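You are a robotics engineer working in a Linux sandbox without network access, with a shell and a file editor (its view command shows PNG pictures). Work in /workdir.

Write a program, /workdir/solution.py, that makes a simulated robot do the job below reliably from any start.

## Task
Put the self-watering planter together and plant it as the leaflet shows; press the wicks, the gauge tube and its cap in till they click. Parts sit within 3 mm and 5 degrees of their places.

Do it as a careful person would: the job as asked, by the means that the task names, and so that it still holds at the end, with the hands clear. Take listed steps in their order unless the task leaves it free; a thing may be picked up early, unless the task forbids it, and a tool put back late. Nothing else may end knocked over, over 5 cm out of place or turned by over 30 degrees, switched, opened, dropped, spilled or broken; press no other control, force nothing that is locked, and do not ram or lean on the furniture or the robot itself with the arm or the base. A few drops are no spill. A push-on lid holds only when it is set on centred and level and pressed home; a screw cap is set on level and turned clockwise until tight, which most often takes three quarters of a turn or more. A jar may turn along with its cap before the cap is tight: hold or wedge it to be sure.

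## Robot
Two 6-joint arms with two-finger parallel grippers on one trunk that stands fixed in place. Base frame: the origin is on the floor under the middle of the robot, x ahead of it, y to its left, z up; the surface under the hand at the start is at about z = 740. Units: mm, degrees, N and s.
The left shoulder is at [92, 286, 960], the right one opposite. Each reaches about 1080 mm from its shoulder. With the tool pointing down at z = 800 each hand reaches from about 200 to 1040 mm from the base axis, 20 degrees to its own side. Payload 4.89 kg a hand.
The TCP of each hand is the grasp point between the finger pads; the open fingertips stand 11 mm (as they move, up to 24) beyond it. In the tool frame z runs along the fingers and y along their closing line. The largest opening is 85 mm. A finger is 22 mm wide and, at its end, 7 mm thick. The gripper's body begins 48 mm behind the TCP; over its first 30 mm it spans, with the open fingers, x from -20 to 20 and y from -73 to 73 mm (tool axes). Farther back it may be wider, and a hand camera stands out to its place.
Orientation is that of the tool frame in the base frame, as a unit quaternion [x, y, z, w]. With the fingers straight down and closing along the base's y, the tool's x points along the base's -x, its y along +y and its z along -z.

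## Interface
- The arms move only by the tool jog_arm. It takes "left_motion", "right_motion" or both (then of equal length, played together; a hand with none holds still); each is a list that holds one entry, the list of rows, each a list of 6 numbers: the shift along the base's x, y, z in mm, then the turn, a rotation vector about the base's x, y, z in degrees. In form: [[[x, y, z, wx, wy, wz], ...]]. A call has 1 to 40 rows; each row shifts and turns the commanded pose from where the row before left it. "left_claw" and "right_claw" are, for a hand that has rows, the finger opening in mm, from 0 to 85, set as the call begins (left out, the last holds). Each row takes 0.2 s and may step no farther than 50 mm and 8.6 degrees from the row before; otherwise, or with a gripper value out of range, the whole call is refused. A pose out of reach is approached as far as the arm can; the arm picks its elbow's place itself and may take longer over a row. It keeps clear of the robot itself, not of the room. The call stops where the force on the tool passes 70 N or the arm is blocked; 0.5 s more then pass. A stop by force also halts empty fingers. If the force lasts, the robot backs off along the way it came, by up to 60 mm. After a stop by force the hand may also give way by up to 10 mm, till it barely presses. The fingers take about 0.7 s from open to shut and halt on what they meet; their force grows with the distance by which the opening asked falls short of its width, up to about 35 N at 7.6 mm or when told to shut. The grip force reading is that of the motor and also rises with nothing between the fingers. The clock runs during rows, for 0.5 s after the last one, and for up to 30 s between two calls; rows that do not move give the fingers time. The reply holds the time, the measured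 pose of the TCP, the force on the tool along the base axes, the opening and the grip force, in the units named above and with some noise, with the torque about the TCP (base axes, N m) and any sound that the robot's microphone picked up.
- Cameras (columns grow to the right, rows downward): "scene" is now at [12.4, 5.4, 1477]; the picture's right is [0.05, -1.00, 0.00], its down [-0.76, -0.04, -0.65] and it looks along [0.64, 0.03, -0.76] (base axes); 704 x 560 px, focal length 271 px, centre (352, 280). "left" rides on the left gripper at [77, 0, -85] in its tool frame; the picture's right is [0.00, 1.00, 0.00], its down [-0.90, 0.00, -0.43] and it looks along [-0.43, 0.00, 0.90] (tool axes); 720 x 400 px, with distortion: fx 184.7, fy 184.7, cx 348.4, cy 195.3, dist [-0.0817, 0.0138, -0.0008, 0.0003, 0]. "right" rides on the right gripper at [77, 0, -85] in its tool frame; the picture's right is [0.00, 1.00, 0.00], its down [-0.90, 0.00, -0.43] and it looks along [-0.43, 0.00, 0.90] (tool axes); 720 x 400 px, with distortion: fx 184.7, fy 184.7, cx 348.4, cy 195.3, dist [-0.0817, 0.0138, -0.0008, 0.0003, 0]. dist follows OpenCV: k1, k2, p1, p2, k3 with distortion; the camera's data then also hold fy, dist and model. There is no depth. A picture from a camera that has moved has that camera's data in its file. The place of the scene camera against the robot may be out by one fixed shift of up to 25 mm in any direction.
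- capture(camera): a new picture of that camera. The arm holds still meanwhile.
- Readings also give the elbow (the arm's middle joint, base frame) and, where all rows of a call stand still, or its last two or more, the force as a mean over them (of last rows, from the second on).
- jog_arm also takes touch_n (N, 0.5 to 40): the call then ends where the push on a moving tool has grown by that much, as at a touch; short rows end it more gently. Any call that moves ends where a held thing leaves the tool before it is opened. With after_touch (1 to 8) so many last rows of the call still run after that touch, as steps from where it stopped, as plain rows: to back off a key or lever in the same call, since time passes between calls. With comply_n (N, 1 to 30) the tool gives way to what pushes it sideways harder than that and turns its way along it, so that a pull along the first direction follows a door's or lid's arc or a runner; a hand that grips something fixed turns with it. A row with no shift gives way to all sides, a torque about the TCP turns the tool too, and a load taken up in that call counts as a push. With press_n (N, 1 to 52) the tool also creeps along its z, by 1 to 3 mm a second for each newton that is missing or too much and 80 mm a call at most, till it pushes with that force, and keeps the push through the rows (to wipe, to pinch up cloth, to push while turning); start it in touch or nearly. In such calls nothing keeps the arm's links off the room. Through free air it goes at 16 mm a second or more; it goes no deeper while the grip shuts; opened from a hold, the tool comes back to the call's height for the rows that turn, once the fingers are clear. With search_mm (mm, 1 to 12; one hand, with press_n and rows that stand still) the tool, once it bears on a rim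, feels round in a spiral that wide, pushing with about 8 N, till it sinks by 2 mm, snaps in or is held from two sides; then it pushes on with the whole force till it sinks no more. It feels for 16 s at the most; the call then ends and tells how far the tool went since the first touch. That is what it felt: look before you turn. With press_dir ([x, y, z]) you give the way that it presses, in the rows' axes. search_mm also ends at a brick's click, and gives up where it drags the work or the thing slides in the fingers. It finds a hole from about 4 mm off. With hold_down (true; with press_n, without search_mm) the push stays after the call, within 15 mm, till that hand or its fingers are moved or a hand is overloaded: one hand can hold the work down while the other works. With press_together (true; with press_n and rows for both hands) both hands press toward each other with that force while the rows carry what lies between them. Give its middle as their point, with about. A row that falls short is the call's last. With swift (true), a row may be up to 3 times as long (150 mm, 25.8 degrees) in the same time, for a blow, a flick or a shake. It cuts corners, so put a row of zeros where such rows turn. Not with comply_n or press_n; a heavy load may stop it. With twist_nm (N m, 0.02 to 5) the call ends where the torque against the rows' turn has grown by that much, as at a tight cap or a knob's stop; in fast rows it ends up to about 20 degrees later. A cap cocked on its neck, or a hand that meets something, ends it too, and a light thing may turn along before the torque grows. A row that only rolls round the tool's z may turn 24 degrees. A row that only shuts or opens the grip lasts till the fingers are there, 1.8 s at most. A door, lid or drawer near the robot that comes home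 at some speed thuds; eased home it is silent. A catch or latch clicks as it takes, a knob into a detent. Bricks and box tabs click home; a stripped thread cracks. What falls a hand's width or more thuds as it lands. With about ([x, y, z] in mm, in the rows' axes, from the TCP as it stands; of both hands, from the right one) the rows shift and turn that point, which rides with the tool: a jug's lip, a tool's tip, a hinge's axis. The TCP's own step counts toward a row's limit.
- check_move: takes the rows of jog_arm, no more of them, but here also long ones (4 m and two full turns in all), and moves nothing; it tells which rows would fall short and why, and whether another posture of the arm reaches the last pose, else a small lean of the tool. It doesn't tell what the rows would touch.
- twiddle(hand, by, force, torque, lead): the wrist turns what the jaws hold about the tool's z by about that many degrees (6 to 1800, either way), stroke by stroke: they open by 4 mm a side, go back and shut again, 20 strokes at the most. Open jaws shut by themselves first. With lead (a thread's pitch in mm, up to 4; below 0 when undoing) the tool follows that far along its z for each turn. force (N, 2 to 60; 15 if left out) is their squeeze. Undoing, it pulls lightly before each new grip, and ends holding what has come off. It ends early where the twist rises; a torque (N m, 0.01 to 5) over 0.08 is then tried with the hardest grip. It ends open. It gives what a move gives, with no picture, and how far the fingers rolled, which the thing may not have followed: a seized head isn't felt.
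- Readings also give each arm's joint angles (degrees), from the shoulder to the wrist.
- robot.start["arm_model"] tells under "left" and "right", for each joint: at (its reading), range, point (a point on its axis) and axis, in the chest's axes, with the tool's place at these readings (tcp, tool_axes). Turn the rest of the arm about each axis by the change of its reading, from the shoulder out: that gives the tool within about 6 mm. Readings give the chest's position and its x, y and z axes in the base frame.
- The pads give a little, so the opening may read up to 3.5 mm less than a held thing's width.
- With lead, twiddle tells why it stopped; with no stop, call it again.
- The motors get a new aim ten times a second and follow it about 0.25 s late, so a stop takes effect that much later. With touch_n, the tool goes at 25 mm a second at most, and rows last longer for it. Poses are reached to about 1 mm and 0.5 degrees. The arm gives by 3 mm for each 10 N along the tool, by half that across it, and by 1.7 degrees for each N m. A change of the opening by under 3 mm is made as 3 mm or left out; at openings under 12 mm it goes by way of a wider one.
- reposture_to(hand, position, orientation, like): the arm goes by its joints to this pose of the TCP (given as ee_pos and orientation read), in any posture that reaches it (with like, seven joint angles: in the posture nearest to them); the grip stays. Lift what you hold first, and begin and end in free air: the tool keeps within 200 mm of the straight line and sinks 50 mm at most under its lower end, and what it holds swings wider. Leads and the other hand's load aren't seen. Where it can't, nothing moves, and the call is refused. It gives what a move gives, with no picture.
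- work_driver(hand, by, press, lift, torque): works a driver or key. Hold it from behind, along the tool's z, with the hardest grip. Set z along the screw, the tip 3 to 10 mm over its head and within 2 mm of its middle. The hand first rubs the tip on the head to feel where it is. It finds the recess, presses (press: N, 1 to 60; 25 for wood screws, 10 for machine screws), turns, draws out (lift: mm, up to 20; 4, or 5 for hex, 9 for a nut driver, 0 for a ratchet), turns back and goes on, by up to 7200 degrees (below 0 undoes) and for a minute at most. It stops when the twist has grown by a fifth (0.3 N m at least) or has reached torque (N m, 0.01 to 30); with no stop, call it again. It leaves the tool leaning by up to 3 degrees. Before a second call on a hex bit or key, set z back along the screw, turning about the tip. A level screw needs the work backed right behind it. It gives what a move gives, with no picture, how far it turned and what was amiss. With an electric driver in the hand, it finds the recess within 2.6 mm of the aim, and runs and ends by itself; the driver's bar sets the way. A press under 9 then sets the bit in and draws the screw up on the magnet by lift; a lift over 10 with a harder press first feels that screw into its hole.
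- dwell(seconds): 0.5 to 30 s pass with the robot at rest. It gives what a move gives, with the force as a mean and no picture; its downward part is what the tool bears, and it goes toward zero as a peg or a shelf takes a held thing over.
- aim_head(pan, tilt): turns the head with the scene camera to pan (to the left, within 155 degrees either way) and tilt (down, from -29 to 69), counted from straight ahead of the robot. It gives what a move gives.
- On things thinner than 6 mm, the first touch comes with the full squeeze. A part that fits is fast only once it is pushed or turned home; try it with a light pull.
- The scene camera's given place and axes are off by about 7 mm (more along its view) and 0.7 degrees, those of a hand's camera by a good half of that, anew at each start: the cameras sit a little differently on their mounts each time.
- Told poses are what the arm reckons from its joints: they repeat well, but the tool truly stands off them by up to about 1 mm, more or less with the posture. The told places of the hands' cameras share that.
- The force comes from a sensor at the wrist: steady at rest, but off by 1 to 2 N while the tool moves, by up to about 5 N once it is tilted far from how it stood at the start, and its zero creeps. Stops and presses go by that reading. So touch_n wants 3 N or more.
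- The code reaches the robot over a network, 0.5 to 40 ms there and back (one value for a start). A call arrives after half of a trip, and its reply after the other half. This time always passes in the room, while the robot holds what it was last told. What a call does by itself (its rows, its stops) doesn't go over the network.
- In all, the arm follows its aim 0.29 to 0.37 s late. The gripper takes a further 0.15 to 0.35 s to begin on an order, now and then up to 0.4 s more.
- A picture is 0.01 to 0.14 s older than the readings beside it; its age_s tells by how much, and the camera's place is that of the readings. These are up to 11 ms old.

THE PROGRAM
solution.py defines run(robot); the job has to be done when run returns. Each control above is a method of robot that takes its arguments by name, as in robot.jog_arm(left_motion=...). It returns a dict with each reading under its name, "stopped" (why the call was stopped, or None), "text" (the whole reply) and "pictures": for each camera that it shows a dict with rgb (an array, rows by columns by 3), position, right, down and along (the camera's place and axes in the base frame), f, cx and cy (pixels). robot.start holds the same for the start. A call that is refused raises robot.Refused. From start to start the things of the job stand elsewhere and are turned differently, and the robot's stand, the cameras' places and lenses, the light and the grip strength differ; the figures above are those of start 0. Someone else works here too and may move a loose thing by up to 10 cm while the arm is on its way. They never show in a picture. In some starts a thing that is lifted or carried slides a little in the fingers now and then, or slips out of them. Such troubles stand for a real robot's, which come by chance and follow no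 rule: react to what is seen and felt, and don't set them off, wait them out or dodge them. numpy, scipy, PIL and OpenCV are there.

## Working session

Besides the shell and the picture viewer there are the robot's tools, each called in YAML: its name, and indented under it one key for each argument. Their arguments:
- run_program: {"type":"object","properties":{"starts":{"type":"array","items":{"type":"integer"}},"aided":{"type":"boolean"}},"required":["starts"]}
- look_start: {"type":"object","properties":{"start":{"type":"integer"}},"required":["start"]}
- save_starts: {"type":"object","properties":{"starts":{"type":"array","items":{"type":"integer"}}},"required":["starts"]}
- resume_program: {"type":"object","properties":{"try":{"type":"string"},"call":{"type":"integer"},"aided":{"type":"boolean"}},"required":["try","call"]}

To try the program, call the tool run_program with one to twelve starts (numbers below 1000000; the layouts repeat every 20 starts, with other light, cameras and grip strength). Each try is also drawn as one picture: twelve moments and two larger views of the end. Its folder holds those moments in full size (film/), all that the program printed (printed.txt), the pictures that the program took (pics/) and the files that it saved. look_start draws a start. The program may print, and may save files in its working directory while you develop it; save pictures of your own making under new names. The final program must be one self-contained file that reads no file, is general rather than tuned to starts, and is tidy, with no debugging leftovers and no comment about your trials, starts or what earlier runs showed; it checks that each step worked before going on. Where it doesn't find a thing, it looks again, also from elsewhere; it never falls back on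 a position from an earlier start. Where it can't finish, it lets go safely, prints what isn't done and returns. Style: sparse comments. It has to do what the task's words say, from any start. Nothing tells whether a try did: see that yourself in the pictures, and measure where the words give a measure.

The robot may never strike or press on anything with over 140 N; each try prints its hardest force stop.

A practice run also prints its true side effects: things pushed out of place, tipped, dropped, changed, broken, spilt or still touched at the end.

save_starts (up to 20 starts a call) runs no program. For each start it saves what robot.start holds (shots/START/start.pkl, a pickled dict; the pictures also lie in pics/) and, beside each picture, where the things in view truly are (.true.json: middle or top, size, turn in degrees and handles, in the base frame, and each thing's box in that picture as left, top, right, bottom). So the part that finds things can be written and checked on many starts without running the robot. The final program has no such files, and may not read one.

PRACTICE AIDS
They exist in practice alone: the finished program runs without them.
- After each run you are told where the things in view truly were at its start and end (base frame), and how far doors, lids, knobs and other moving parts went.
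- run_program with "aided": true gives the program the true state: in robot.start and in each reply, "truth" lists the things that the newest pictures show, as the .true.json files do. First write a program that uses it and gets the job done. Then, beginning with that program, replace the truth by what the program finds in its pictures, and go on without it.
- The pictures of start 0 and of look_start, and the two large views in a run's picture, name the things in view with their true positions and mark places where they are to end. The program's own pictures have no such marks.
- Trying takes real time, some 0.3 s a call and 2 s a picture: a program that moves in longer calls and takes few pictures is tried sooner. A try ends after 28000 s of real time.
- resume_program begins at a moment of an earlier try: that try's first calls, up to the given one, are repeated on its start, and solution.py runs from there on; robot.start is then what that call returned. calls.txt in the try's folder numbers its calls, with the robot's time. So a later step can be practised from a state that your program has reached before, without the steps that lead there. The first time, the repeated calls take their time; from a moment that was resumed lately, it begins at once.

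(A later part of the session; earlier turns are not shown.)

```bash
cd /workdir; cat src/d_kinds.py src/e_scene.py
```

```text
# ---------------------------------------------------------------- the parts

(OTHER, BLUE, CREAM, GREY, MOSS, WOOD, CLAY, RED, YELLOW, BLACK, LEAF, PINK, PURPLE) = range(13)
PLANTS = ("green", "pink", "purple", "white")
STATIONS = (-138.0, -64.0, 10.0, 84.0)
GAUGE, ROW, RAIL = 150.0, 12.0, -40.0
WICK_HOLES = [(-50.0, y) for y in (-75.0, -25.0, 25.0, 75.0)]
LABEL_SLOTS = [(x, y) for x in (-40.0, 40.0) for y in (-22.0, 22.0)]


def colours(view):
    """Each pixel's colour class."""
    if "colours" not in view.layers:
        c = np.log(cv2.GaussianBlur(view.raw, (0, 0), 0.7) / view.white + 0.02)
        warm, green = c[..., 0] - c[..., 2], c[..., 1] - (c[..., 0] + c[..., 2]) / 2
        light = np.exp(c.mean(2))
        rules = [(RED, (warm > 0.92) & (green < -0.2) & (light > 0.4)),
                 (YELLOW, (warm > 0.85) & (green > 0.15)),
                 (LEAF, green > 0.3),
                 (PINK, (green < -0.22) & (warm > 0.55)),
                 (PURPLE, green < -0.22),
                 (CLAY, (warm > 0.95) & (light > 0.35)),
                 (WOOD, (warm > 0.6) & (light > 0.35)),
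                 (MOSS, (green > 0.1) & (light > 0.25)),
                 (BLUE, (warm < 0.14) & (light > 0.33)),
                 (BLACK, light < 0.5),
                 (CREAM, (warm > 0.26) & (light > 0.85)),
                 (GREY, light > 0)]
        view.layers["colours"] = np.select([r for _, r in rules], [n for n, _ in rules]).astype(np.uint8)
    return view.layers["colours"]


def patch(length, width, z, x=0.0, y=0.0):
    xs, ys = (np.linspace(-s / 2, s / 2, int(s / 3) + 1) for s in (length, width))
    return box(xs + x, ys + y, [z])


def border(length, width, z, x=0.0, y=0.0):
    corners = oblong(length, width, z, x, y)
    return trace(corners, np.roll(corners, -1, 0), 3)[0]


def slab(length, width, low, high, x=0.0, y=0.0):
    return np.vstack([oblong(length, width, z, x, y) for z in (low, high)])


def rod(radius, low, high, x=0.0, y=0.0):
    """A body for clearance: half sizes, middle, rounding of the upright edges."""
    return np.array([radius, radius, (high - low) / 2]), np.array([x, y, (high + low) / 2]), radius


def brick(length, width, low, high, x=0.0, y=0.0):
    return np.array([length, width, high - low]) / 2, np.array([x, y, (high + low) / 2]), 0.0


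class Kind:
    """edges are matched in pictures; marks (colours, points, weight) find it in a plan.
    Other things can come to lie on it at the height floor."""

    def __init__(self, name, edges, bodies, marks=(), yaws=(0,), stiffness=LEVEL, least=0.5, floor=None):
        self.name, self.edges, self.bodies, self.marks = name, edges, bodies, marks
        self.yaws, self.stiffness, self.least, self.floor = yaws, stiffness, least, floor
        self.upright, self.rest, self.rests, self.slope = self, Pose(), [self], None
        corners = np.vstack([middle + half * s for half, middle, _ in bodies for s in (-1, 1)])
        self.cloud = np.vstack([
            turned_solid((r, m[2] - h[2]), (r, m[2] + h[2]), x=m[0], y=m[1])[::2] if r
            else m + box(*np.outer(h, (-1, 1))) for h, m, r in bodies])
        self.radius = np.linalg.norm(self.cloud[:, :2], axis=1).max()
        self.height = corners[:, 2].max()


def fallen(kind, rest, edges, body, marks, yaws=range(0, 360, 10), **options):
    """A kind as it lies after a fall; rest is its upright frame in the new one."""
    other = Kind(kind.name, [Placed(part, rest) for part in edges], [body], marks, yaws, **options)
    other.upright, other.rest = kind, rest
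    kind.rests.append(other)
    return other


def tipped(angle, x, z):
    return Pose([x, 0, z], spin([0, angle, 0]))


def board(name, length, width, height, x, extra=()):
    woody = (WOOD, CLAY)
    return Kind(name, [Face(oblong(length, width, height, x), WARM, 0.3, only=False), *extra],
                [brick(length, width, 0, height, x)],
                [(woody, patch(length - 8, width - 8, height, x), 1.0),
                 (woody, border(length + 16, width + 16, height, x), -1.0),
                 ((BLUE,), border(length + 30, width + 30, 0, x), 0.4)], range(0, 360, 6),
                least=0.65, floor=height)


HOLES = [(26.7, x) for x in STATIONS] + [(12.3, GAUGE)]
RIM = [Face(oblong(382, 116, 75), LIGHT, 0.3)]
SOCKET_SIZES = [(11.6, x) for x in STATIONS] + [(17, GAUGE)]
SOCKETS = [Face(ring(r, 19, x, ROW, 20), LIGHT, 0.3, only=True) for r, x in SOCKET_SIZES]
TROUGH = Kind(
    "trough", RIM + [Face(oblong(368.7, 102.7, 74)[::-1], LIGHT, 0.3, only=True)] + SOCKETS,
    [brick(382, 13, 0, 66, 0, s * 51.5) for s in (-1, 1)] + [brick(13, 116, 0, 66, s * 184.5) for s in (-1, 1)]
    + [brick(382, 7, 0, 75, 0, s * 54.5) for s in (-1, 1)] + [brick(7, 116, 0, 75, s * 187.5) for s in (-1, 1)]
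    + [brick(382, 116, 0, 8)] + [rod(r, 0, 19, x, ROW) for r, x in SOCKET_SIZES],
    [((CREAM,), border(374, 108, 75), 1.0), ((CREAM,), border(404, 138, 75), -0.7),
     ((BLUE,), border(420, 154, 0), 0.4)], range(0, 180, 4), least=0.7, floor=8)

PLATE = np.array([p for p in patch(356, 90, 8) if all(np.hypot(p[0] - x, p[1] - ROW) > r + 3 for r, x in HOLES)])
DECK_HOLES = [Face(ring(r, 8, x, ROW)[::-1], GREEN, 0.2, only=False) for r, x in HOLES]
DECK_SLOTS = [Face(oblong(15, 5, 25, x, RAIL)[::-1], LIGHT, 0.15, spacing=1.6) for x in STATIONS]
DECK = Kind(
    "deck", [Face(oblong(366.3, 100.4, 8), GREEN, 0.2, only=False)] + DECK_HOLES + DECK_SLOTS,
    [brick(366, 100, 0, 8), brick(346, 14, 0, 25, 0, RAIL)],
    [((MOSS,), PLATE, 1.2), ((MOSS,), np.vstack([ring(r * 0.6, 8, x, ROW) for r, x in HOLES]), -0.7),
     ((MOSS,), border(380, 114, 8), -0.5)], range(0, 360, 3), least=0.55, floor=8)

RACK = board("parts rack", 96, 190, 19.3, -25)
RACK.marks += [((YELLOW,), ring(7, 33, 0, 60), 0.6)]
LABEL_RACK = board("label rack", 152, 84, 20.5, 0)
LABEL_RACK.marks += [((LEAF, PINK, PURPLE), np.vstack([patch(40, 0, 38, x, y) for x, y in LABEL_SLOTS]), 0.8)]
LABEL_RACK.yaws = range(0, 180, 6)

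SHEET = np.array([[0, -210, 5], [150, -210, 265], [150, 210, 265], [0, 210, 5]], float)
LEAFLET = Kind(
    "leaflet", [Lines(SHEET, np.roll(SHEET, -1, 0), (1.0, 0.0, -0.5), 0.3, 8.0)],
    [brick(200, 422, 0, 267, 98)],
    [(shades, patch(0, width, 5 + x * 260 / 150, x + dx, y), weight / 3)
     for x in (4, 50, 100) for shades, width, dx, y, weight in (
         ((CREAM,), 400, 0, 0, 1.5), ((CREAM,), 15, 0, 228, -0.5), ((CREAM,), 15, 0, -228, -0.5))]
    + [((CREAM,), patch(0, 400, 0, -12), -0.7)], range(-30, 31, 5), least=0.75)
LEAFLET.slope = np.array([-0.866, 0.0, 0.5])

BASKET_SHAPE, SOOT = turned_solid((21.3, 0), (29.3, 33), (29.3, 44)), (0.4, 0.0, -1.0)
BASKET = Kind(
    "basket", [Solid(BASKET_SHAPE, SOOT, 0.12, (32, 45))],
    [rod(25, 0, 33), rod(29.5, 33, 44)],
    [((BLACK,), ring(26, 44), 0.6), ((BLACK,), ring(17, 10), 0.5), ((BLACK,), ring(36, 44), -0.4),
     ((LEAF, PINK, PURPLE, MOSS), ring(9, 80), -0.8), ((BLUE,), ring(42, 0), 0.3)], stiffness=ROUND, least=0.68)
LYING_BASKET = fallen(
    BASKET, tipped(75.5, -21, 20.6), [Solid(BASKET_SHAPE, SOOT, 0.12)], brick(58, 59, 0, 60),
    [((BLACK, GREY), patch(32, 36, 26), 0.5), ((BLACK, GREY), patch(4, 52, 29, 15), 0.5),
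     ((BLACK,), np.vstack([patch(0, 44, 22, -29), patch(10, 0, 22, -17, 30), patch(10, 0, 22, -17, -30)]), -0.4),
     ((LEAF, PINK, PURPLE), patch(20, 20, 24, 42), -0.8), ((BLUE,), ring(48, 10), 0.3)], least=0.85)
UPTURNED_BASKET = fallen(
    BASKET, tipped(180, 0, 44), [Solid(BASKET_SHAPE, SOOT, 0.12)], rod(29.5, 0, 44),
    [((BLACK, GREY), ring(17, 44), 0.5), ((BLACK, GREY), ring(26, 6), 0.5), ((BLACK,), ring(36, 6), -0.4),
     ((LEAF, PINK, PURPLE, MOSS), ring(9, 80), -0.8), ((BLUE,), ring(42, 0), 0.3)], (0,), stiffness=ROUND, least=0.85)

BALL = Solid(turned_solid((17.5, 0), (21.4, 40), (21.4, 52)), (0.0, -0.3, -0.7), 0.2, (-1, 51))
SEEDLING = Kind(
    "seedling", [BALL], [rod(22, 0, 52), rod(23, 52, 86), rod(17, 86, 100)],
    [((BLUE,), ring(11, 12), -0.4), ((BLUE,), ring(11, 80), -0.5), ((BLACK,), ring(14, 35), 0.5),
     ((LEAF, PINK, PURPLE, MOSS), ring(11, 72), 0.7), ((BLUE,), ring(36, 0), 0.3), ((BLUE,), ring(36, 60), 0.3)],
    stiffness=ROUND, least=0.85)
LYING_SEEDLING = fallen(
    SEEDLING, tipped(85, -50, 17.5), [Solid(BALL.cloud, BALL.mix, 0.2)], brick(102, 45, 0, 47),
    [((BLACK, GREY, WOOD), patch(46, 28, 20, -24), 0.8), ((LEAF, PINK, PURPLE, MOSS), patch(24, 20, 23, 24), 0.4),
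     ((BLACK, GREY, WOOD), np.vstack([patch(0, 44, 20, -56), patch(30, 0, 20, -24, 28), patch(30, 0, 20, -24, -28)]), -0.6),
     ((BLUE,), border(124, 70, 10), 0.3)], least=0.8)

WICK_SHAPE = turned_solid((5, 0), (6, 1.5), (6, 31), (3.4, 38))
WICK = Kind("wick", [Solid(WICK_SHAPE, ORANGE, 0.25, spacing=1.0)], [rod(6, 0, 38)],
            [((CLAY, WOOD), ring(2, z), 0.5) for z in (8, 32)] + [((CLAY, WOOD), ring(20, 20), -1.0)],
            stiffness=ROUND, least=0.7)
LYING_WICK = fallen(
    WICK, tipped(90, -19, 6), [Solid(WICK_SHAPE, ORANGE, 0.3, spacing=1.0)], brick(38, 12, 0, 12),
    [((CLAY, WOOD), patch(28, 4, 6), 1.0), ((CLAY, WOOD), border(54, 28, 6), -1.0),
     ((BLUE,), border(56, 30, 0), 0.3)], range(0, 180, 15), least=0.55)

TUBE = Kind("gauge tube", [Solid(turned_solid((11.3, 0), (11.3, 114)), LIGHT, 0.12, (-1, 25))], [rod(11.5, 0, 114)],
            stiffness=ROUND)
REDNESS = (1.0, -1.0, 0.0)
FLOAT = Kind("float", [Solid(turned_solid((5.7, 89), (5.7, 105), (3.5, 108)), REDNESS, 0.3, spacing=1.0),
                       Solid(turned_solid((2.3, 35), (2.3, 89)), REDNESS, 0.3, (42, 80))],
             [rod(7.7, 0, 108)], [((RED, PINK), ring(2, 100), 0.7), ((RED, PINK), ring(0, 65), 0.3)], stiffness=ROUND)
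LYING_FLOAT = fallen(
    FLOAT, tipped(91, -54, 7.7), FLOAT.edges, brick(108, 15.4, 0, 15.4),
    [((RED, PINK), patch(12, 4, 6, 44), 0.6), ((RED, PINK), patch(46, 0, 7, 8), 0.6),
     ((RED, PINK), border(120, 24, 7), -1.0), ((CREAM, GREY), patch(26, 6, 8, -36), 0.3)], range(0, 360, 5), least=0.8)
CAP = Kind("cap", [Solid(turned_solid((15.3, 0), (15.3, 14)), (0.0, 0.8, -1.0), 0.4)], [rod(15.3, 0, 14)],
           [((YELLOW,), ring(9, 14), 1.0), ((YELLOW,), ring(20, 14), -1.0)], stiffness=ROUND)

PAINT = {"green": (LEAF, MOSS), "pink": (PINK,), "purple": (PURPLE,), "white": (GREY, CREAM)}
TINTS = dict(zip(PLANTS, ((-0.7, 1.0, -0.3), (0.5, -1.0, 0.5), (0.3, -1.0, 0.7), (0.0, 0.3, 0.7))))
PLAQUE = slab(56, 4, 16, 44)
LABELS = {colour: Kind("label", [Solid(PLAQUE, mix, 0.2, (16.5, 45))], [brick(56, 5, 16, 44), brick(14, 4, 0, 16)])
          for colour, mix in TINTS.items()}
FLAT_LABELS = [fallen(
    LABELS[colour], Pose([-22, 0, 2], [[0, 0, 1], [1, 0, 0], [0, 1, 0]]), [Solid(PLAQUE, mix, 0.2)], brick(44, 56, 0, 4),
    [(PAINT[colour], border(20, 48, 4, 8), 1.0), (PAINT[colour], patch(8, 6, 4, -14), 0.3),
     (PAINT[colour], border(56, 68, 4), -0.7)], least=0.85)
    for colour, mix in {**TINTS, "green": (-0.3, 1.0, -0.7), "white": (0.6, 0.4, 0.0)}.items()]


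class Seat:
    """Where a part goes on its base. It is let go at drop above that, which it enters at entry and
    has reached within play. A part that is in place shows the shades at the points of its badge."""

    def __init__(self, base, y, z, entry, play, badge=None, drop=0.0, snaps=False):
        self.base, self.y, self.z, self.entry, self.play = base, y, z, entry, play
        self.badge, self.drop, self.snaps = badge, drop, snaps

    def at(self, x):
        return Pose([x, self.y, self.z + self.drop])


SEATS = {
    WICK: Seat(TROUGH, ROW, 8, 11, 7, ((CLAY, WOOD), ring(2, 36)), snaps=True),
    DECK: Seat(TROUGH, 0, 66, 9, 2.5, ((MOSS,), PLATE)),
    TUBE: Seat(TROUGH, ROW, 8, 66, 7.5, snaps=True),
    FLOAT: Seat(TROUGH, ROW, 8, 94, 6, ((RED, PINK, CLAY), ring(3, 105)), drop=20),
    CAP: Seat(TROUGH, ROW, 111.3, 11, 6, ((YELLOW,), ring(9, 14)), snaps=True),
    BASKET: Seat(DECK, ROW, -23, 31, 9, ((BLACK,), ring(27, 44))),
    SEEDLING: Seat(DECK, ROW, -18.3, 39, 10, ((LEAF, MOSS, PINK, PURPLE, GREY, CREAM, BLUE),
                                              turned_solid((4, 72), (9, 72)))),
    **{kind: Seat(DECK, RAIL, 11, 9.5, 4.5, (PAINT[colour], patch(44, 0, 39)), drop=4.5)
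       for colour, kind in LABELS.items()}}


class Thing:
    def __init__(self, kind, pose, colour="", on=None):
        self.kind, self.pose, self.colour, self.on = kind, pose, colour, on
        self.lost = self.fitted = False
        self.loose = on is None or kind is CAP

    def __str__(self):
        return f"{self.colour} {self.kind.name}".strip()

    @property
    def root(self):
        return self.on.root if self.on else self

    def distance(self, points):
        """How far each point is from the thing; below 0 inside it."""
        local = self.pose.inv()(points)
        best = np.inf
        for half, middle, rounding in self.kind.bodies:
            q = abs(local - middle) - half
            flat_q = q[..., :2] + rounding
            side = np.linalg.norm(np.maximum(flat_q, 0), axis=-1) + np.minimum(flat_q.max(-1), 0) - rounding
            outside = np.hypot(np.maximum(side, 0), np.maximum(q[..., 2], 0))
            best = np.minimum(best, outside + np.minimum(np.maximum(side, q[..., 2]), 0))
        return best if self.kind.slope is None else np.maximum(best, local @ self.kind.slope - 5)


def showing(views, points, shades):
    """The share of the points' sightings that have one of the colours."""
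    hits = total = 0.0
    for view in views:
        pixels, ray = view.project(points), points - view.lens.p
        weight = view.sees(pixels) * (ray @ view.lens.z > 20) / np.sum(ray * ray, 1) ** 2
        hits += weight @ np.isin(view.sample(colours(view), pixels, True), shades)
        total += weight.sum()
    return hits / total if total else 0.0


class Plan:
    """Colour votes of several views, on level grids over a part of the table."""

    CELL = 3.0

    def __init__(self, views, low=(200, -640), high=(1240, 700)):
        self.views = views
        self.xs, self.ys = (np.arange(a, b, self.CELL) for a, b in zip(low, high))
        self.levels = {}

    def share(self, shades, z):
        if z not in self.levels:
            grid = np.stack(np.meshgrid(self.xs, self.ys, [TABLE + z], indexing="ij"), -1)[:, :, 0]
            votes = np.zeros((13,) + grid.shape[:2], np.float32)
            votes[OTHER] = 1e-3
            rows, columns = np.indices(grid.shape[:2])
            for view in self.views:
                pixels, ray = view.project(grid), grid - view.lens.p
                weight = np.maximum(-unit(ray)[..., 2], 0) ** 4 * view.sees(pixels)
                weight *= (ray @ view.lens.z > 20) * (abs(view.plain(grid)).max(-1) < 2.5)
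                votes[view.sample(colours(view), pixels, True), rows, columns] += weight
            self.levels[z] = (votes / votes.sum(0)).astype(np.float16)
        return self.levels[z][list(shades)].sum(0, dtype=np.float32)

    def search(self, kind, low, high, floor=0.0):
        """Likely poses of a kind of thing between two corners, the best first."""
        half = int(max(np.linalg.norm(points[:, :2], axis=1).max() for _, points, _ in kind.marks) / self.CELL) + 2
        maps = [self.share(shades, round(floor + points[0, 2], 1)) for shades, points, _ in kind.marks]
        scores = np.zeros((len(kind.yaws),) + maps[0].shape, np.float32)
        for score, yaw in zip(scores, kind.yaws):
            for share, (_, points, weight) in zip(maps, kind.marks):
                cells = (flat(0, 0, yaw)(points)[:, :2] / self.CELL).round().astype(int) + half
                kernel = np.zeros((2 * half + 1,) * 2, np.float32)
                np.add.at(kernel, tuple(cells.T), weight / len(cells))
                score += cv2.filter2D(share, -1, kernel, borderType=cv2.BORDER_CONSTANT)
        best = scores.max(0) * np.outer(*((a > l) & (a < h) for a, l, h in zip((self.xs, self.ys), low, high)))
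        while best.max() > kind.least:
            i, j = np.unravel_index(best.argmax(), best.shape)
            cv2.circle(best, (int(j), int(i)), int(max(kind.radius, 16) / self.CELL), 0, -1)
            yield flat(self.xs[i], self.ys[j], kind.yaws[scores[:, i, j].argmax()], TABLE + floor)


# ---------------------------------------------------------------- what stands where

LEAVES = {"green": ((LEAF,), 85), "pink": ((PINK,), 95), "purple": ((PURPLE,), 80), "white": ((GREY, CREAM), 95)}
WANTED = ((LEAFLET, 1), (TROUGH, 1), (DECK, 1), (RACK, 1), (LABEL_RACK, 1), (SEEDLING, 4), (BASKET, 4))


def near(views, pose, count):
    return sorted(views, key=lambda v: np.linalg.norm(v.lens.p - pose.p))[:count]


def half_turn(pose):
    return pose * flat(0, 0, 180, 0)


def mismatch(parts, pose, views):
    rows = np.vstack([measure(parts, pose, view, 3) for view in views])
    return np.mean(1 - rows[:, 1] * np.exp(-(rows[:, 0] / 0.8) ** 2)) if len(rows) else 1.0


def misfit(kind, pose, views):
    """Lower where the outline and the colours agree better with the pictures."""
    views = near(views, pose, 4)
    colour = sum(weight * showing(views, pose(points), shades) for shades, points, weight in kind.marks)
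    return mismatch(kind.edges, pose, views) - colour / sum(max(weight, 0) for _, _, weight in kind.marks)


def refine(kind, guess, views):
    """Fits a thing to the pictures, either way round where a plan can't tell."""
    views = near(views, guess, 12 if kind.radius > 80 else 4)
    guesses = [guess, half_turn(guess)] if kind in (TROUGH, LYING_WICK) else [guess]
    fits = [fit(kind.edges, g, views, kind.stiffness) for g in guesses]
    pose, quality = min(fits, key=lambda f: mismatch(SOCKETS if kind is TROUGH else kind.edges, f[0], views))
    if kind is LABEL_RACK and pose.R[1, 0] > 0:
        pose = half_turn(pose)
    return pose, quality


def taper(pose, view):
    """How much more a lying wick, seen from over its middle, narrows at its +x end than at the other."""
    xs, ys = np.arange(-24, 24.1, 0.25), np.arange(-9, 9.1, 0.25)
    tint = view.sample(view.layer(ORANGE), view.project(pose(box(xs, ys, [6])))).reshape(len(xs), -1)
    table, clay = np.median(tint[:, [0, -1]]), np.median(tint[abs(xs) < 10][:, abs(ys) < 2])
    widths = np.clip((tint - table) / max(clay - table, 0.1) * 5 - 2, 0, 1).sum(1) / 4
    body = widths[np.argmax(widths > 3):len(xs) - np.argmax(widths[::-1] > 3)]
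    if not 140 < len(body) < 180:
        return 0.0
    first, last = (end[28:44].mean() - end[4:20].mean() for end in (body, body[::-1]))
    return last - first


def foliage(views, pose, colour):
    shades, z = LEAVES[colour]
    return showing(views, pose(np.vstack([ring(r, z, count=12) for r in (4, 9)])), shades)


class Scene:
    def __init__(self):
        self.things = []
        self.low, self.high = np.array([200.0, -560.0]), np.array([1100.0, 660.0])

    def all(self, *kinds):
        return [t for t in self.things if t.kind in kinds]

    def one(self, kind):
        return self.all(kind)[0]

    def add(self, kind, pose, colour="", on=None):
        self.things.append(Thing(kind, pose, colour, on))

    def shift(self, thing, pose):
        """Gives a thing a new pose; what rests on it goes along."""
        for other in self.things:
            if other.on is thing:
                self.shift(other, pose * thing.pose.inv() * other.pose)
        thing.pose = pose

    def find_table(self, views):
        plan = Plan(views)
        blue = plan.share((BLUE,), 0) > 0.5
        for i, axis in enumerate((plan.xs, plan.ys)):
            across = blue.sum(1 - i) * Plan.CELL
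            runs = np.split(np.arange(len(axis)), np.flatnonzero(across < 30))
            wide = [axis[k] for k in max(runs, key=len) if across[k] > 250]
            if len(wide) > 100:
                self.low[i], self.high[i] = wide[0], wide[-1]

    def sightings(self, kind, plan, skip=(), base=None):
        """Poses of things of a kind that stand free on the table, or on a base, and are not known yet."""
        floor = base.pose.p[2] - TABLE + base.kind.floor if base else 0.0
        for guess in plan.search(kind, self.low, self.high, floor):
            free = all(t.distance(guess.p + UP * 5) > 4.5 for t in self.things if t not in skip and not t.lost)
            if free and (base is None or base.distance(guess.p - UP) < 0):
                pose, quality = refine(kind, guess, plan.views)
                if quality > 0.28 and apart(pose, guess) < 15:
                    yield pose

    def recognise(self, thing, plan, skip):
        """The kind, pose and base that best explain where a missing thing is, or None."""
        small = thing.kind.radius < 70
        bases = [None] + [t for t in self.things if small and t.kind.floor and apart(t.pose, thing.pose) < 450]
        found = []
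        for kind in (k for k in thing.kind.upright.rests if k.marks):
            for base in bases:
                for pose in islice(self.sightings(kind, plan, skip, base), 4):
                    body = pose * kind.rest
                    if kind.upright is not SEEDLING or foliage(plan.views, body, thing.colour) > 0.1:
                        found.append((misfit(kind, pose, plan.views), kind, pose, base))
                        note("~ candidate", found[-1][0], kind.upright.rests.index(kind), pose.p, pose.yaw, base)  #DBG
        return min(found, key=lambda f: f[0])[1:] if found else None

    def read(self, views):
        """Finds every part anew; returns the names of those that are missing."""
        self.things = []
        self.find_table(views)
        plan = Plan(views, self.low - 120, self.high + 120)
        for kind, count in WANTED:
            for _, pose in zip(range(count), self.sightings(kind, plan)):
                self.add(kind, pose)
        missing = [kind.name for kind, count in WANTED if len(self.all(kind)) < count]
        if missing:
            return missing
        self.read_racks(views)
        for _, pose in zip(range(4 - len(self.all(WICK))), self.sightings(LYING_WICK, plan)):
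            self.add(LYING_WICK, pose)
        seedlings = self.all(SEEDLING)
        scores = [[foliage(views, s.pose, c) for c in PLANTS] for s in seedlings]
        for seedling, index in zip(seedlings, linear_sum_assignment(scores, maximize=True)[1]):
            seedling.colour = PLANTS[index]
        return ["wick"] * (4 - len(self.all(WICK, LYING_WICK)))

    def read_racks(self, views):
        rack, stand = self.one(RACK), self.one(LABEL_RACK)
        for kind, place in ((TUBE, (0, -60, 5)), (FLOAT, (0, 0, 5)), (CAP, (0, 60, 19.3))):
            self.add(kind, rack.pose * Pose(place), on=rack)
        for x, y in WICK_HOLES:
            clay = showing(views, rack.pose(ring(2, 37, x, y, 8)), (CLAY,))
            if clay - showing(views, rack.pose(ring(3, 19, x, y, 8)), (BLACK,)) > 0.15:
                self.add(WICK, rack.pose * Pose([x, y, 5]), on=rack)
        places = [stand.pose * Pose([x, y, 7]) for x, y in LABEL_SLOTS]
        scores = [[showing(views, p(patch(44, 0, 39)), PAINT[c]) for c in PLANTS] for p in places]
        for place, index in zip(places, linear_sum_assignment(scores, maximize=True)[1]):
            self.add(LABELS[PLANTS[index]], place, PLANTS[index], stand)

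    def presence(self, thing, view):
        """How well a picture bears a thing out; 1 if it isn't in plain view."""
        corners = thing.pose(thing.kind.cloud[::len(thing.kind.cloud) // 17 + 1])
        offset = view.lens.p - corners
        distance = np.linalg.norm(offset, axis=1).min()
        if distance > 230 + 2.5 * min(thing.kind.radius, 60) or np.mean(view.sees(view.project(corners))) < 0.7:
            return 1.0
        if np.median(np.linalg.norm(view.plain(corners), axis=1)) > 1.5:
            return 1.0
        rays = corners + np.linspace(0.05, 0.8, 16)[:, None, None] * offset
        if any(np.mean(t.distance(rays).min(0) < 2) > 0.2 for t in self.things if t.root is not thing):
            return 1.0
        rows = measure(thing.kind.edges, thing.pose, view, 3.5)
        return rows[:, 1].mean() if len(rows) > 20 else 1.0

    def clearance(self, balls, skip=(), enough=40.0):
        """The least distance from balls (x, y, z, radius) to the things and the walls."""
        points, radii = balls[:, :3], balls[:, 3]
        best = min(enough, (self.high[0] + 35 - points[:, 0] - radii).min(),
                   (points[:, 1] - radii - self.low[1] + 35).min(), (points[:, 2] - radii - TABLE).min() * 20)
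        for thing in self.things:
            if thing not in skip and not thing.lost:
                offset = points - thing.pose.p
                size = np.hypot(thing.kind.radius, thing.kind.height)
                close = (offset[:, 2] - radii < best + (thing.kind.height if thing.pose.R[2, 2] > 0.999 else size))
                close &= np.hypot(offset[:, 0], offset[:, 1]) - radii < size + best
                if close.any():
                    best = min(best, (thing.distance(points[close]) - radii[close]).min())
        return best
```

```bash
cd /workdir; cat src/f_arm.py; cat tools/dbg.py; cat tools/build.py; cat tools/odd.py
```

```text
# ---------------------------------------------------------------- the arms

def lattice(corners, spacing=9.0):
    """Points that fill a block given by its eight corners."""
    block = corners.reshape(2, 2, 2, 3)
    for axis in range(3):
        first, last = np.moveaxis(block, axis, 0)
        count = int(np.ceil(np.linalg.norm(last - first, axis=-1).max() / spacing)) + 1
        block = np.moveaxis(np.linspace(first, last, count), 0, axis)
    return block.reshape(-1, 3)


@lru_cache(None)
def tool_balls(gap):
    """The gripper, its camera and the flange as balls (x, y, z, radius) in the tool frame."""
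    parts = gripper_parts(gap) + [box((-20, 20), (-44, 44), (-100, -80))]
    points = np.vstack([lattice(part) for part in parts] + [ring(r, -82, count=16) for r in (25, 37)])
    big = [[0, 0, z, 40] for z in (-115, -140, -165, -190)] + [[42, 0, -125, 28]]
    big += [[80, y, z, 27] for y in (-10, 10) for z in (-94, -115)]
    return np.vstack([np.c_[points, np.zeros(len(points))], big])


class Posture:
    """How an arm stands for a tool pose; sign is 1 for the left arm and -1 for the right."""

    def __init__(self, sign, tool):
        base = np.array([60.0, 420.0 * sign, 960.0])
        wrist = tool.p - 242 * tool.z
        out = max(np.hypot(*(wrist - base)[:2]), 135)
        self.heading = np.degrees(np.arctan2(*(wrist - base)[1::-1]) + sign * np.arcsin(134 / out))
        lateral = heading(self.heading + 90)
        axis = unit(np.cross(tool.z, lateral))
        bend = wrist - 100 * axis
        knuckle = bend + sign * 134 * lateral
        self.span = np.linalg.norm(knuckle - base)
        self.roll = np.degrees(np.arctan2(-axis @ tool.R[:, 1], -axis @ tool.R[:, 0]))
        self.ok = out > 230 and 240 < self.span < 810 and abs(self.roll) < 171 and abs(tool.z @ lateral) < 0.87
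        forward = (knuckle - base) / self.span
        along = min((self.span ** 2 + 425 ** 2 - 392 ** 2) / (2 * self.span), 425)
        elbow = base + forward * along + np.cross(forward, lateral) * np.sqrt(425 ** 2 - along ** 2)
        links = [(wrist + 20 * tool.z, wrist - 25 * tool.z, 2, 52), (wrist, bend - 25 * axis, 4, 52),
                 (bend, knuckle + sign * 20 * lateral, 4, 52), (knuckle, elbow, 8, 48),
                 (elbow, elbow - sign * 150 * lateral, 3, 70)]
        self.balls = np.vstack([np.c_[np.linspace(a, b, n), np.full(n, r + 5.0)] for a, b, n, r in links])


def lean_and_yaw(pose):
    lean = swing(-UP, pose.z)
    return lean, Pose(R=spin(-lean) @ pose.R @ DOWN.as_matrix().T).yaw


def glide(sign, a, b, stride, turn=7.5):
    """Poses from a to b in even steps, turning the way round that the wrist allows."""
    (lean_a, yaw_a), (lean_b, yaw_b) = lean_and_yaw(a), lean_and_yaw(b)
    first, last = Posture(sign, a), Posture(sign, b)
    expected = last.roll - first.roll + last.heading - first.heading
    swept = expected + wrap(yaw_b - yaw_a - expected)
    count = int(max(np.linalg.norm(b.p - a.p) / stride, np.hypot(swept, np.linalg.norm(lean_b - lean_a)) / turn)) + 1
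    return [tool_pose(a.p + (b.p - a.p) * t, yaw_a + swept * t, lean_a + (lean_b - lean_a) * t)
            for t in np.arange(1, count + 1) / count]


class Hand:
    def __init__(self, robot, side):
        self.robot, self.side = robot, side
        self.sign = 1 if side == "left" else -1
        self.mount, self.white = LENS, 1.0
        self.load = self.hold = self.manner = None
        self.clicked = False
        self.read(robot.start)
        self.claw = 85.0
        self.home = tool_pose([340, 380 if side == "left" else -330, 1090])

    def read(self, reply):
        key = self.side + "_"
        self.pose = Pose(reply[key + "ee_pos"], Rot.from_quat(reply[key + "orientation"]).as_matrix())
        self.gap, self.squeeze = reply[key + "finger_gap"], reply[key + "gripper_force"]
        self.force = np.array(reply.get(key + "mean force", reply[key + "wrist_force"]), float)
        self.text = reply.get("text", "")
        self.clicked |= any(word in self.text for word in ("snap", "click"))

    def send(self, rows, **options):
        reply = self.robot.jog_arm(**{self.side + "_motion": [rows]}, **options)
        self.read(reply)
        return reply

    def mean_squeeze(self, count):
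        return np.mean([self.send([STILL])[self.side + "_gripper_force"] for _ in range(count)])

    def holds(self):
        if "left the tool" in self.text:
            return False
        if self.manner.gentle:
            return self.squeeze > 0.35 or self.mean_squeeze(10) > 0.16
        return self.gap > self.claw + 1

    def jog(self, poses, claw=None, still=2, **options):
        """Goes through the poses; tells whether a touch ended the move."""
        path = [self.pose, *poses]
        rows = [[float(v) for v in np.r_[b.p - a.p, turn_between(a, b)]] for a, b in zip(path, path[1:])]
        rows += [STILL] * still
        if claw is not None:
            self.claw = options[self.side + "_claw"] = float(np.clip(claw, 0, 85))
        size = 8 if self.load and self.manner.gentle else 40
        for start in range(0, len(rows), size):
            reply = self.send(rows[start:start + size], **options)
            options.pop(self.side + "_claw", None)
            trace_call(self, path[-1], reply, options)  #DBG
            if self.load and not self.holds():
                thing, self.load = self.load, None
                thing.pose, thing.lost = self.pose * self.hold, True
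                raise Trouble(f"the {thing} slipped out of the fingers")
            if reply["stopped"] and "as was asked" in reply["stopped"]:
                return True
            if reply["stopped"] or "out of reach" in reply["text"]:
                raise Trouble(f"the {self.side} hand stopped: {reply['stopped'] or 'out of reach'}")
        return False

    def go(self, goal, stride=20.0, **options):
        return self.jog(glide(self.sign, self.pose, goal, stride), **options)

    def lift(self, by, stride, **options):
        return self.go(self.pose.raised(by), stride, **options)

    def grip(self, claw):
        self.jog([], claw, still=4 + int(abs(claw - self.gap) / 20))

    def cradle(self, widest):
        """Shuts the fingers a little more each time, till they just bear a soft thing narrower than widest."""
        for claw in np.arange(widest, widest - 8, -0.25):
            self.grip(claw + 3.5)
            self.grip(claw)
            if self.squeeze > 0.25 and self.mean_squeeze(4) > 0.45:
                if self.gap > widest - 0.2:
                    note("  too wide", claw, self.gap)  #DBG
                    break
                self.lift(8, 2)
                borne = self.mean_squeeze(5)
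                note("  cradle", claw, self.gap, borne)  #DBG
                if borne > 0.45:
                    return True
                self.lift(-8, 2)
        return False

    def picture(self):
        return self.robot.capture(camera=self.side)["pictures"][self.side]

    def view(self, picture, pose):
        view = View(picture, pose * self.mount, max(self.gap - 0.4, 0), self.white)
        view.hide_gripper(pose)
        trace_view(self, picture, pose)  #DBG
        return view

    def look(self):
        return self.view(self.picture(), self.pose)

    def balls(self, pose, gap=None, cargo=None):
        tool = tool_balls(round(self.claw if gap is None else gap))
        if cargo is not None:
            tool = np.vstack([tool, np.c_[cargo, np.zeros(len(cargo))]])
        return np.vstack([np.c_[pose(tool[:, :3]), tool[:, 3]], Posture(self.sign, pose).balls])
import pickle,base64
LOG=open('log.txt','w'); CALLS=[0]; VIEWS=[]
def fmt(x):
    if isinstance(x,(float,np.floating)): return f'{x:.2f}'
    if isinstance(x,np.ndarray): return '['+' '.join(f'{v:.1f}' for v in x)+']'
    if isinstance(x,tuple): return ' '.join(map(fmt,x))
    return str(x)
def note(*a): LOG.write(f'{CALLS[0]} '+' '.join(map(fmt,a))+'\n'); LOG.flush()
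def trace_call(h,last,reply,o):
    t=reply['text']; extra=[l for l in t.split('\n') if any(w in l.lower() for w in ('sound','heard','click','snap','thud','short','slip','left the'))]
    if reply['stopped'] or extra: note('   !',reply['stopped'],*extra)
    note('~',h.side[0],h.pose.p,'err',h.pose.p-last.p,turn_between(last,h.pose),'F',h.force,'gap',h.gap,h.squeeze,'t',reply['time_s'])
def trace_view(h,p,pose):
    VIEWS.append(dict(n=p.get('n'),side=h.side,pose=(pose.p,pose.R),mount=(h.mount.p,h.mount.R),white=h.white,gap=h.gap,hold=h.load and (str(h.load),h.hold.p,h.hold.R),things=dump_things(JOB[0])))
    VIEWS[-1]['truth']=p.get('truth'); compare(h,p.get('truth'),pose)
    note('~ view',p.get('n')); pickle.dump(VIEWS,open('views.pkl','wb'))
JOB=[None]
def kind_names():
    names={id(v):k for k,v in globals().items() if isinstance(v,Kind)}; names.update({id(v):f'LABELS["{k}"]' for k,v in LABELS.items()}); names.update({id(v):f'FLAT_LABELS[{k}]' for k,v in enumerate(FLAT_LABELS)}); return names
def dump_things(job):
    T=job.scene.things; n=kind_names()
    return [(n[id(t.kind)],t.pose.p,t.pose.R,t.colour,T.index(t.on) if t.on else None) for t in T]
def checkpoint(job,name):
    note('==',name)
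    pickle.dump(dict(name=name,call=CALLS[0],low=job.scene.low,high=job.scene.high,things=dump_things(job),hands=[(h.mount.p,h.mount.R,h.white,h.pose.p,h.pose.R,h.claw) for h in job.hands]),open(f'state_{name.replace(" ","_")}.pkl','wb'))
def resume(job,steps):
    JOB[0]=job; robot=job.hands[0].robot
    class Count:
        start=robot.start
        def __getattr__(s,n):
            def f(**k):
                r=getattr(robot,n)(**k); CALLS[0]+=1
                if n=='capture':
                    for p in r['pictures'].values(): p['n']=CALLS[0]; p['truth']=r.get('truth')
                return r
            return f
    for h in job.hands: h.robot=Count()
    names=[s[0] for s in steps]; first=0
    if STATE:
        st=pickle.loads(base64.b64decode(STATE)); first=names.index(st['name']); CALLS[0]=st['call']; S=job.scene; S.low,S.high=st['low'],st['high']
        for k,p,R,c,o in st['things']: S.add(eval(k),Pose(p,R),c)
        for t,q in zip(S.things,st['things']): t.on=None if q[4] is None else S.things[q[4]]
        for t in S.things: t.fitted=t.on is not None and t.on.kind in (TROUGH,DECK); t.loose=t.on is None or t.kind is CAP and not t.fitted
        for h,(mp,mR,w,p,R,c) in zip(job.hands,st['hands']): h.mount,h.white,h.pose,h.claw=Pose(mp,mR),w,Pose(p,R),c
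    return steps[first:names.index(UNTIL)+1 if UNTIL else None]

FLAGGED={}
def compare(h,T,pose):
    if not T: return
    if isinstance(T,dict): T=T['things']
    for t in JOB[0].scene.things:
        key=t.kind.name.split()[-1]
        C=[q for q in T if q['name'].endswith(key) and q['name'].startswith(t.colour)]
        if not C: continue
        P=(pose*h.hold if t is h.load else t.pose)*t.kind.rest
        mid=P([0,0,{'wick':19,'basket':22,'label':22,'float':54,'tube':57,'cap':7,'deck':12.5,'trough':37.5,'seedling':51}.get(key,0)])
        if t.lost or key in('rack','leaflet'): continue
        q=min(C,key=lambda q:np.linalg.norm(q['centre']-mid)); e=q['centre']-mid
        if t.colour and t.kind is SEEDLING: e=e-UP*(1 if t.colour in('pink','white') else -1)-flat(0,0,q['yaw'],0)({'green':(0,0,0),'pink':(1,-1,0),'purple':(0,1.4,0),'white':(.7,-.7,0)}[t.colour])
        d=np.linalg.norm(e)
        if key in('wick','basket') and d>30 and not(key=='basket' and len(C)==4): continue
        if t is h.load: note('   T held' if d>2 or abs(q['tilt']-P.tilt)>2 else '~ T held',t,e,'tilt',q['tilt'],'yaw',wrap(q['yaw']-P.yaw))
        elif not any(t is k.load for k in JOB[0].hands) and (d>3.5 or abs(q['tilt']-P.tilt)>3) and np.linalg.norm(e-FLAGGED.get(id(t),99))>2.5:
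            FLAGGED[id(t)]=e; note('   T off',t,mid,e,'tilt',q['tilt'])

def inject(names):
    """Drops the named things once, part way along their carry."""
    real=Worker.travel; left=list(names)
    def travel(self,hand,goal,claw=None):
        t=hand.load
        for item in list(left):
            if t and str(t)==item[0] and hand.pose.p[2]<990:
                left.remove(item); path=self.planner.way(hand,goal,30); k=max(1,int(len(path)*item[1]))
                hand.jog(path[:k],still=0); hand.load=None; t.pose,t.lost=hand.pose*hand.hold,True
                with suppress(Trouble): hand.jog(path[k:k+item[2]],hand.gap+22,still=3)
                with suppress(Trouble): hand.jog([],still=5)
                note('INJECT',t,t.pose.p); raise Trouble('injected')
        return real(self,hand,goal,claw)
    Worker.travel=travel
"""build.py final | build.py [until=NAME] [from=RUN/NAME]"""
import sys,glob,base64,pickle,re
src=''.join(open(f).read() for f in sorted(glob.glob('/workdir/src/*.py')))
a=dict(x.split('=') for x in sys.argv[1:] if '=' in x)
if 'final' in sys.argv: src=''.join(l for l in src.splitlines(True) if '#DBG' not in l)
else:
    state=''
    if 'from' in a:
        r,n=a['from'].split('/'); b=open(glob.glob(f'/workdir/runs/{r}*/state_{n}.pkl')[0],'rb').read(); state=base64.b64encode(b).decode(); print('call',pickle.loads(b)['call'])
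    src+=f'\nSTATE={state!r}\nUNTIL={a.get("until","").replace("_"," ")!r}\n'+open('/workdir/tools/dbg.py').read()
open('/workdir/solution.py','w').write(src); compile(src,'s','exec')
"""odd.py RUNPREFIX.. : only the unusual lines of the logs"""
import sys,glob,re
for pre in sys.argv[1:]:
  for d in sorted(glob.glob(f'/workdir/runs/{pre}*')):
    out=[]; step=''; shown=''; lowers=0; takes=0; forces=[]
    for l in open(d+'/log.txt'):
        n,_,l=l.strip().partition(' '); l=re.sub(r' +',' ',l).strip(); w=l.split(); odd=False
        if l.startswith('~'): continue
        if l.startswith('=='): step=l[3:]; lowers=takes=0; continue
        if l.startswith('!'): odd='as was asked' not in l and l!='! None heard: snap' or 'heard' in l and 'snap' not in l
        elif l.startswith('see'): q=float(w[w.index('q')+1]); b=[float(x) for x in re.search(r'\[(.*?)\]',l)[1].split()]; odd=q<.25 or max(map(abs,b))>2.5
        elif l.startswith('held'): q=float(w[w.index('q')+1]); b=[float(x) for x in re.search(r'\[(.*?)\]',l)[1].split()]; odd=q>.5 and max(map(abs,b))>1.6
        elif l.startswith('lower'): lowers+=1; odd=lowers in(2,3,5,9)
        elif l.startswith('take'): takes+=1; odd=takes>1 or float(w[w.index('score')+1])<1
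        elif l.startswith('bring'): odd=float(w[w.index('score')+1])<1
        elif l.startswith('press'): odd=w[1]!='True'; forces.append(w[-1][:-1].split('.')[0])
        elif l.startswith('taper'): odd=abs(float(w[1]))<.7
        elif l.startswith('meet'): odd=float(w[1])<.5
        elif w[0] in('gap','over'): odd=False
        else: odd=True
        if odd:
            l=re.sub(r'-0\.0\b','0',l); l=re.sub(r'\.0\b','',l).replace('np.float64','').replace('; the commanded pose is now the measured one','').replace('(the readings are from after the stop)','')
            out.append((f'[{step}] ' if step!=shown else '')+n+' '+l[:150]); shown=step
    print('#',d.split('/')[-1],'calls',n,'snap',' '.join(forces),open(d+'/printed.txt').read()[:160].strip())
    for l in out[:int(__import__('os').environ.get('N',25))]: print('  ',l)
```

```bash
cd /workdir; cat /tmp/t2.py; cat tools/sub.py
```

```text
exec(open('/workdir/tools/lib.py').read())
from scipy.spatial import cKDTree
J=load_state('035_start10','tube')
for kind in [LYING_WICK,LYING_FLOAT,LYING_BASKET,UPTURNED_BASKET,FLAT_LABELS[0]]:
  for g in GRIPS[kind]:
    for yaw in g.yaws:
      for t in g.tilts:
        for giver in J.hands:
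            taker=J.planner.other(giver); hold=g.tool(yaw,t).inv()*kind.rest; K=kind.upright
            grip, reach = GRIPS[K][0], hold.R[2]
            across, tilt = unit(reach * [1, 1, 0]), max(np.degrees(np.arcsin(reach[2])), 0)
            along = spin([giver.sign * tilt, 0, 0]) @ unit([0, -giver.sign, 1])
            down = np.cross(along, [-giver.sign, 0, 0])
            P=Pose([540, 0, 1005] - along * (grip.low + 3), np.c_[down, np.cross(along, down), along] @ np.array([across, np.cross(UP, across), UP]))
            yaws = [np.degrees(np.arctan2(across[1], across[0])) + 180] if K.stiffness is ROUND else grip.yaws
            tool = min((grip.tool(y, -tilt) for y in yaws), key=lambda t: abs(Posture(taker.sign, P * t).roll))
            G,T=P*hold.inv(),P*tool; a=np.vstack([giver.balls(G,g.width),giver.balls(G,g.width+18)]); b=np.vstack([taker.balls(T,grip.width),taker.balls(T,grip.width+18)])
            d=(np.linalg.norm(a[:,None,:3]-b[:,:3],axis=2)-a[:,3:]-b[:,3]); big=(a[:,3:]+b[:,3])>0
            print(K.name,yaw,t,giver.side[0],'tilt %.0f'%tilt,G.z,T.z,Posture(giver.sign,G).ok,Posture(taker.sign,T).ok,Posture(taker.sign,T.backed(150)).ok,'roll %.0f %.0f'%(Posture(giver.sign,G).roll,Posture(taker.sign,T).roll),'d %.1f %.1f'%(d.min(),d[big].min()))
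for g in GRIPS[LYING_SEEDLING][:3]+GRIPS[LYING_BASKET][:1]+GRIPS[UPTURNED_BASKET]:
    k=LYING_SEEDLING if g.gentle else LYING_BASKET if g.low==14 else UPTURNED_BASKET; T=k.rest.inv()*g.tool(g.yaws[0],g.tilts[0]); tip=tip_reach(g.width); print(k.name,g.tilts,T([[x,0,z] for z in(tip,tip-38) for x in(-11,11)])[:,[0,2]].round(1).tolist())
def sub(f,*pairs):
    s=open('/workdir/src/'+f).read()
    for a,b in zip(pairs[::2],pairs[1::2]):
        assert a in s,a
        s=s.replace(a,b)
    open('/workdir/src/'+f,'w').write(s)
def swap(f,start,end,new):
    s=open('/workdir/src/'+f).read(); a=s.index(start); b=s.index(end,a+1) if end else len(s)
    open('/workdir/src/'+f,'w').write(s[:a]+new+s[b:])
```

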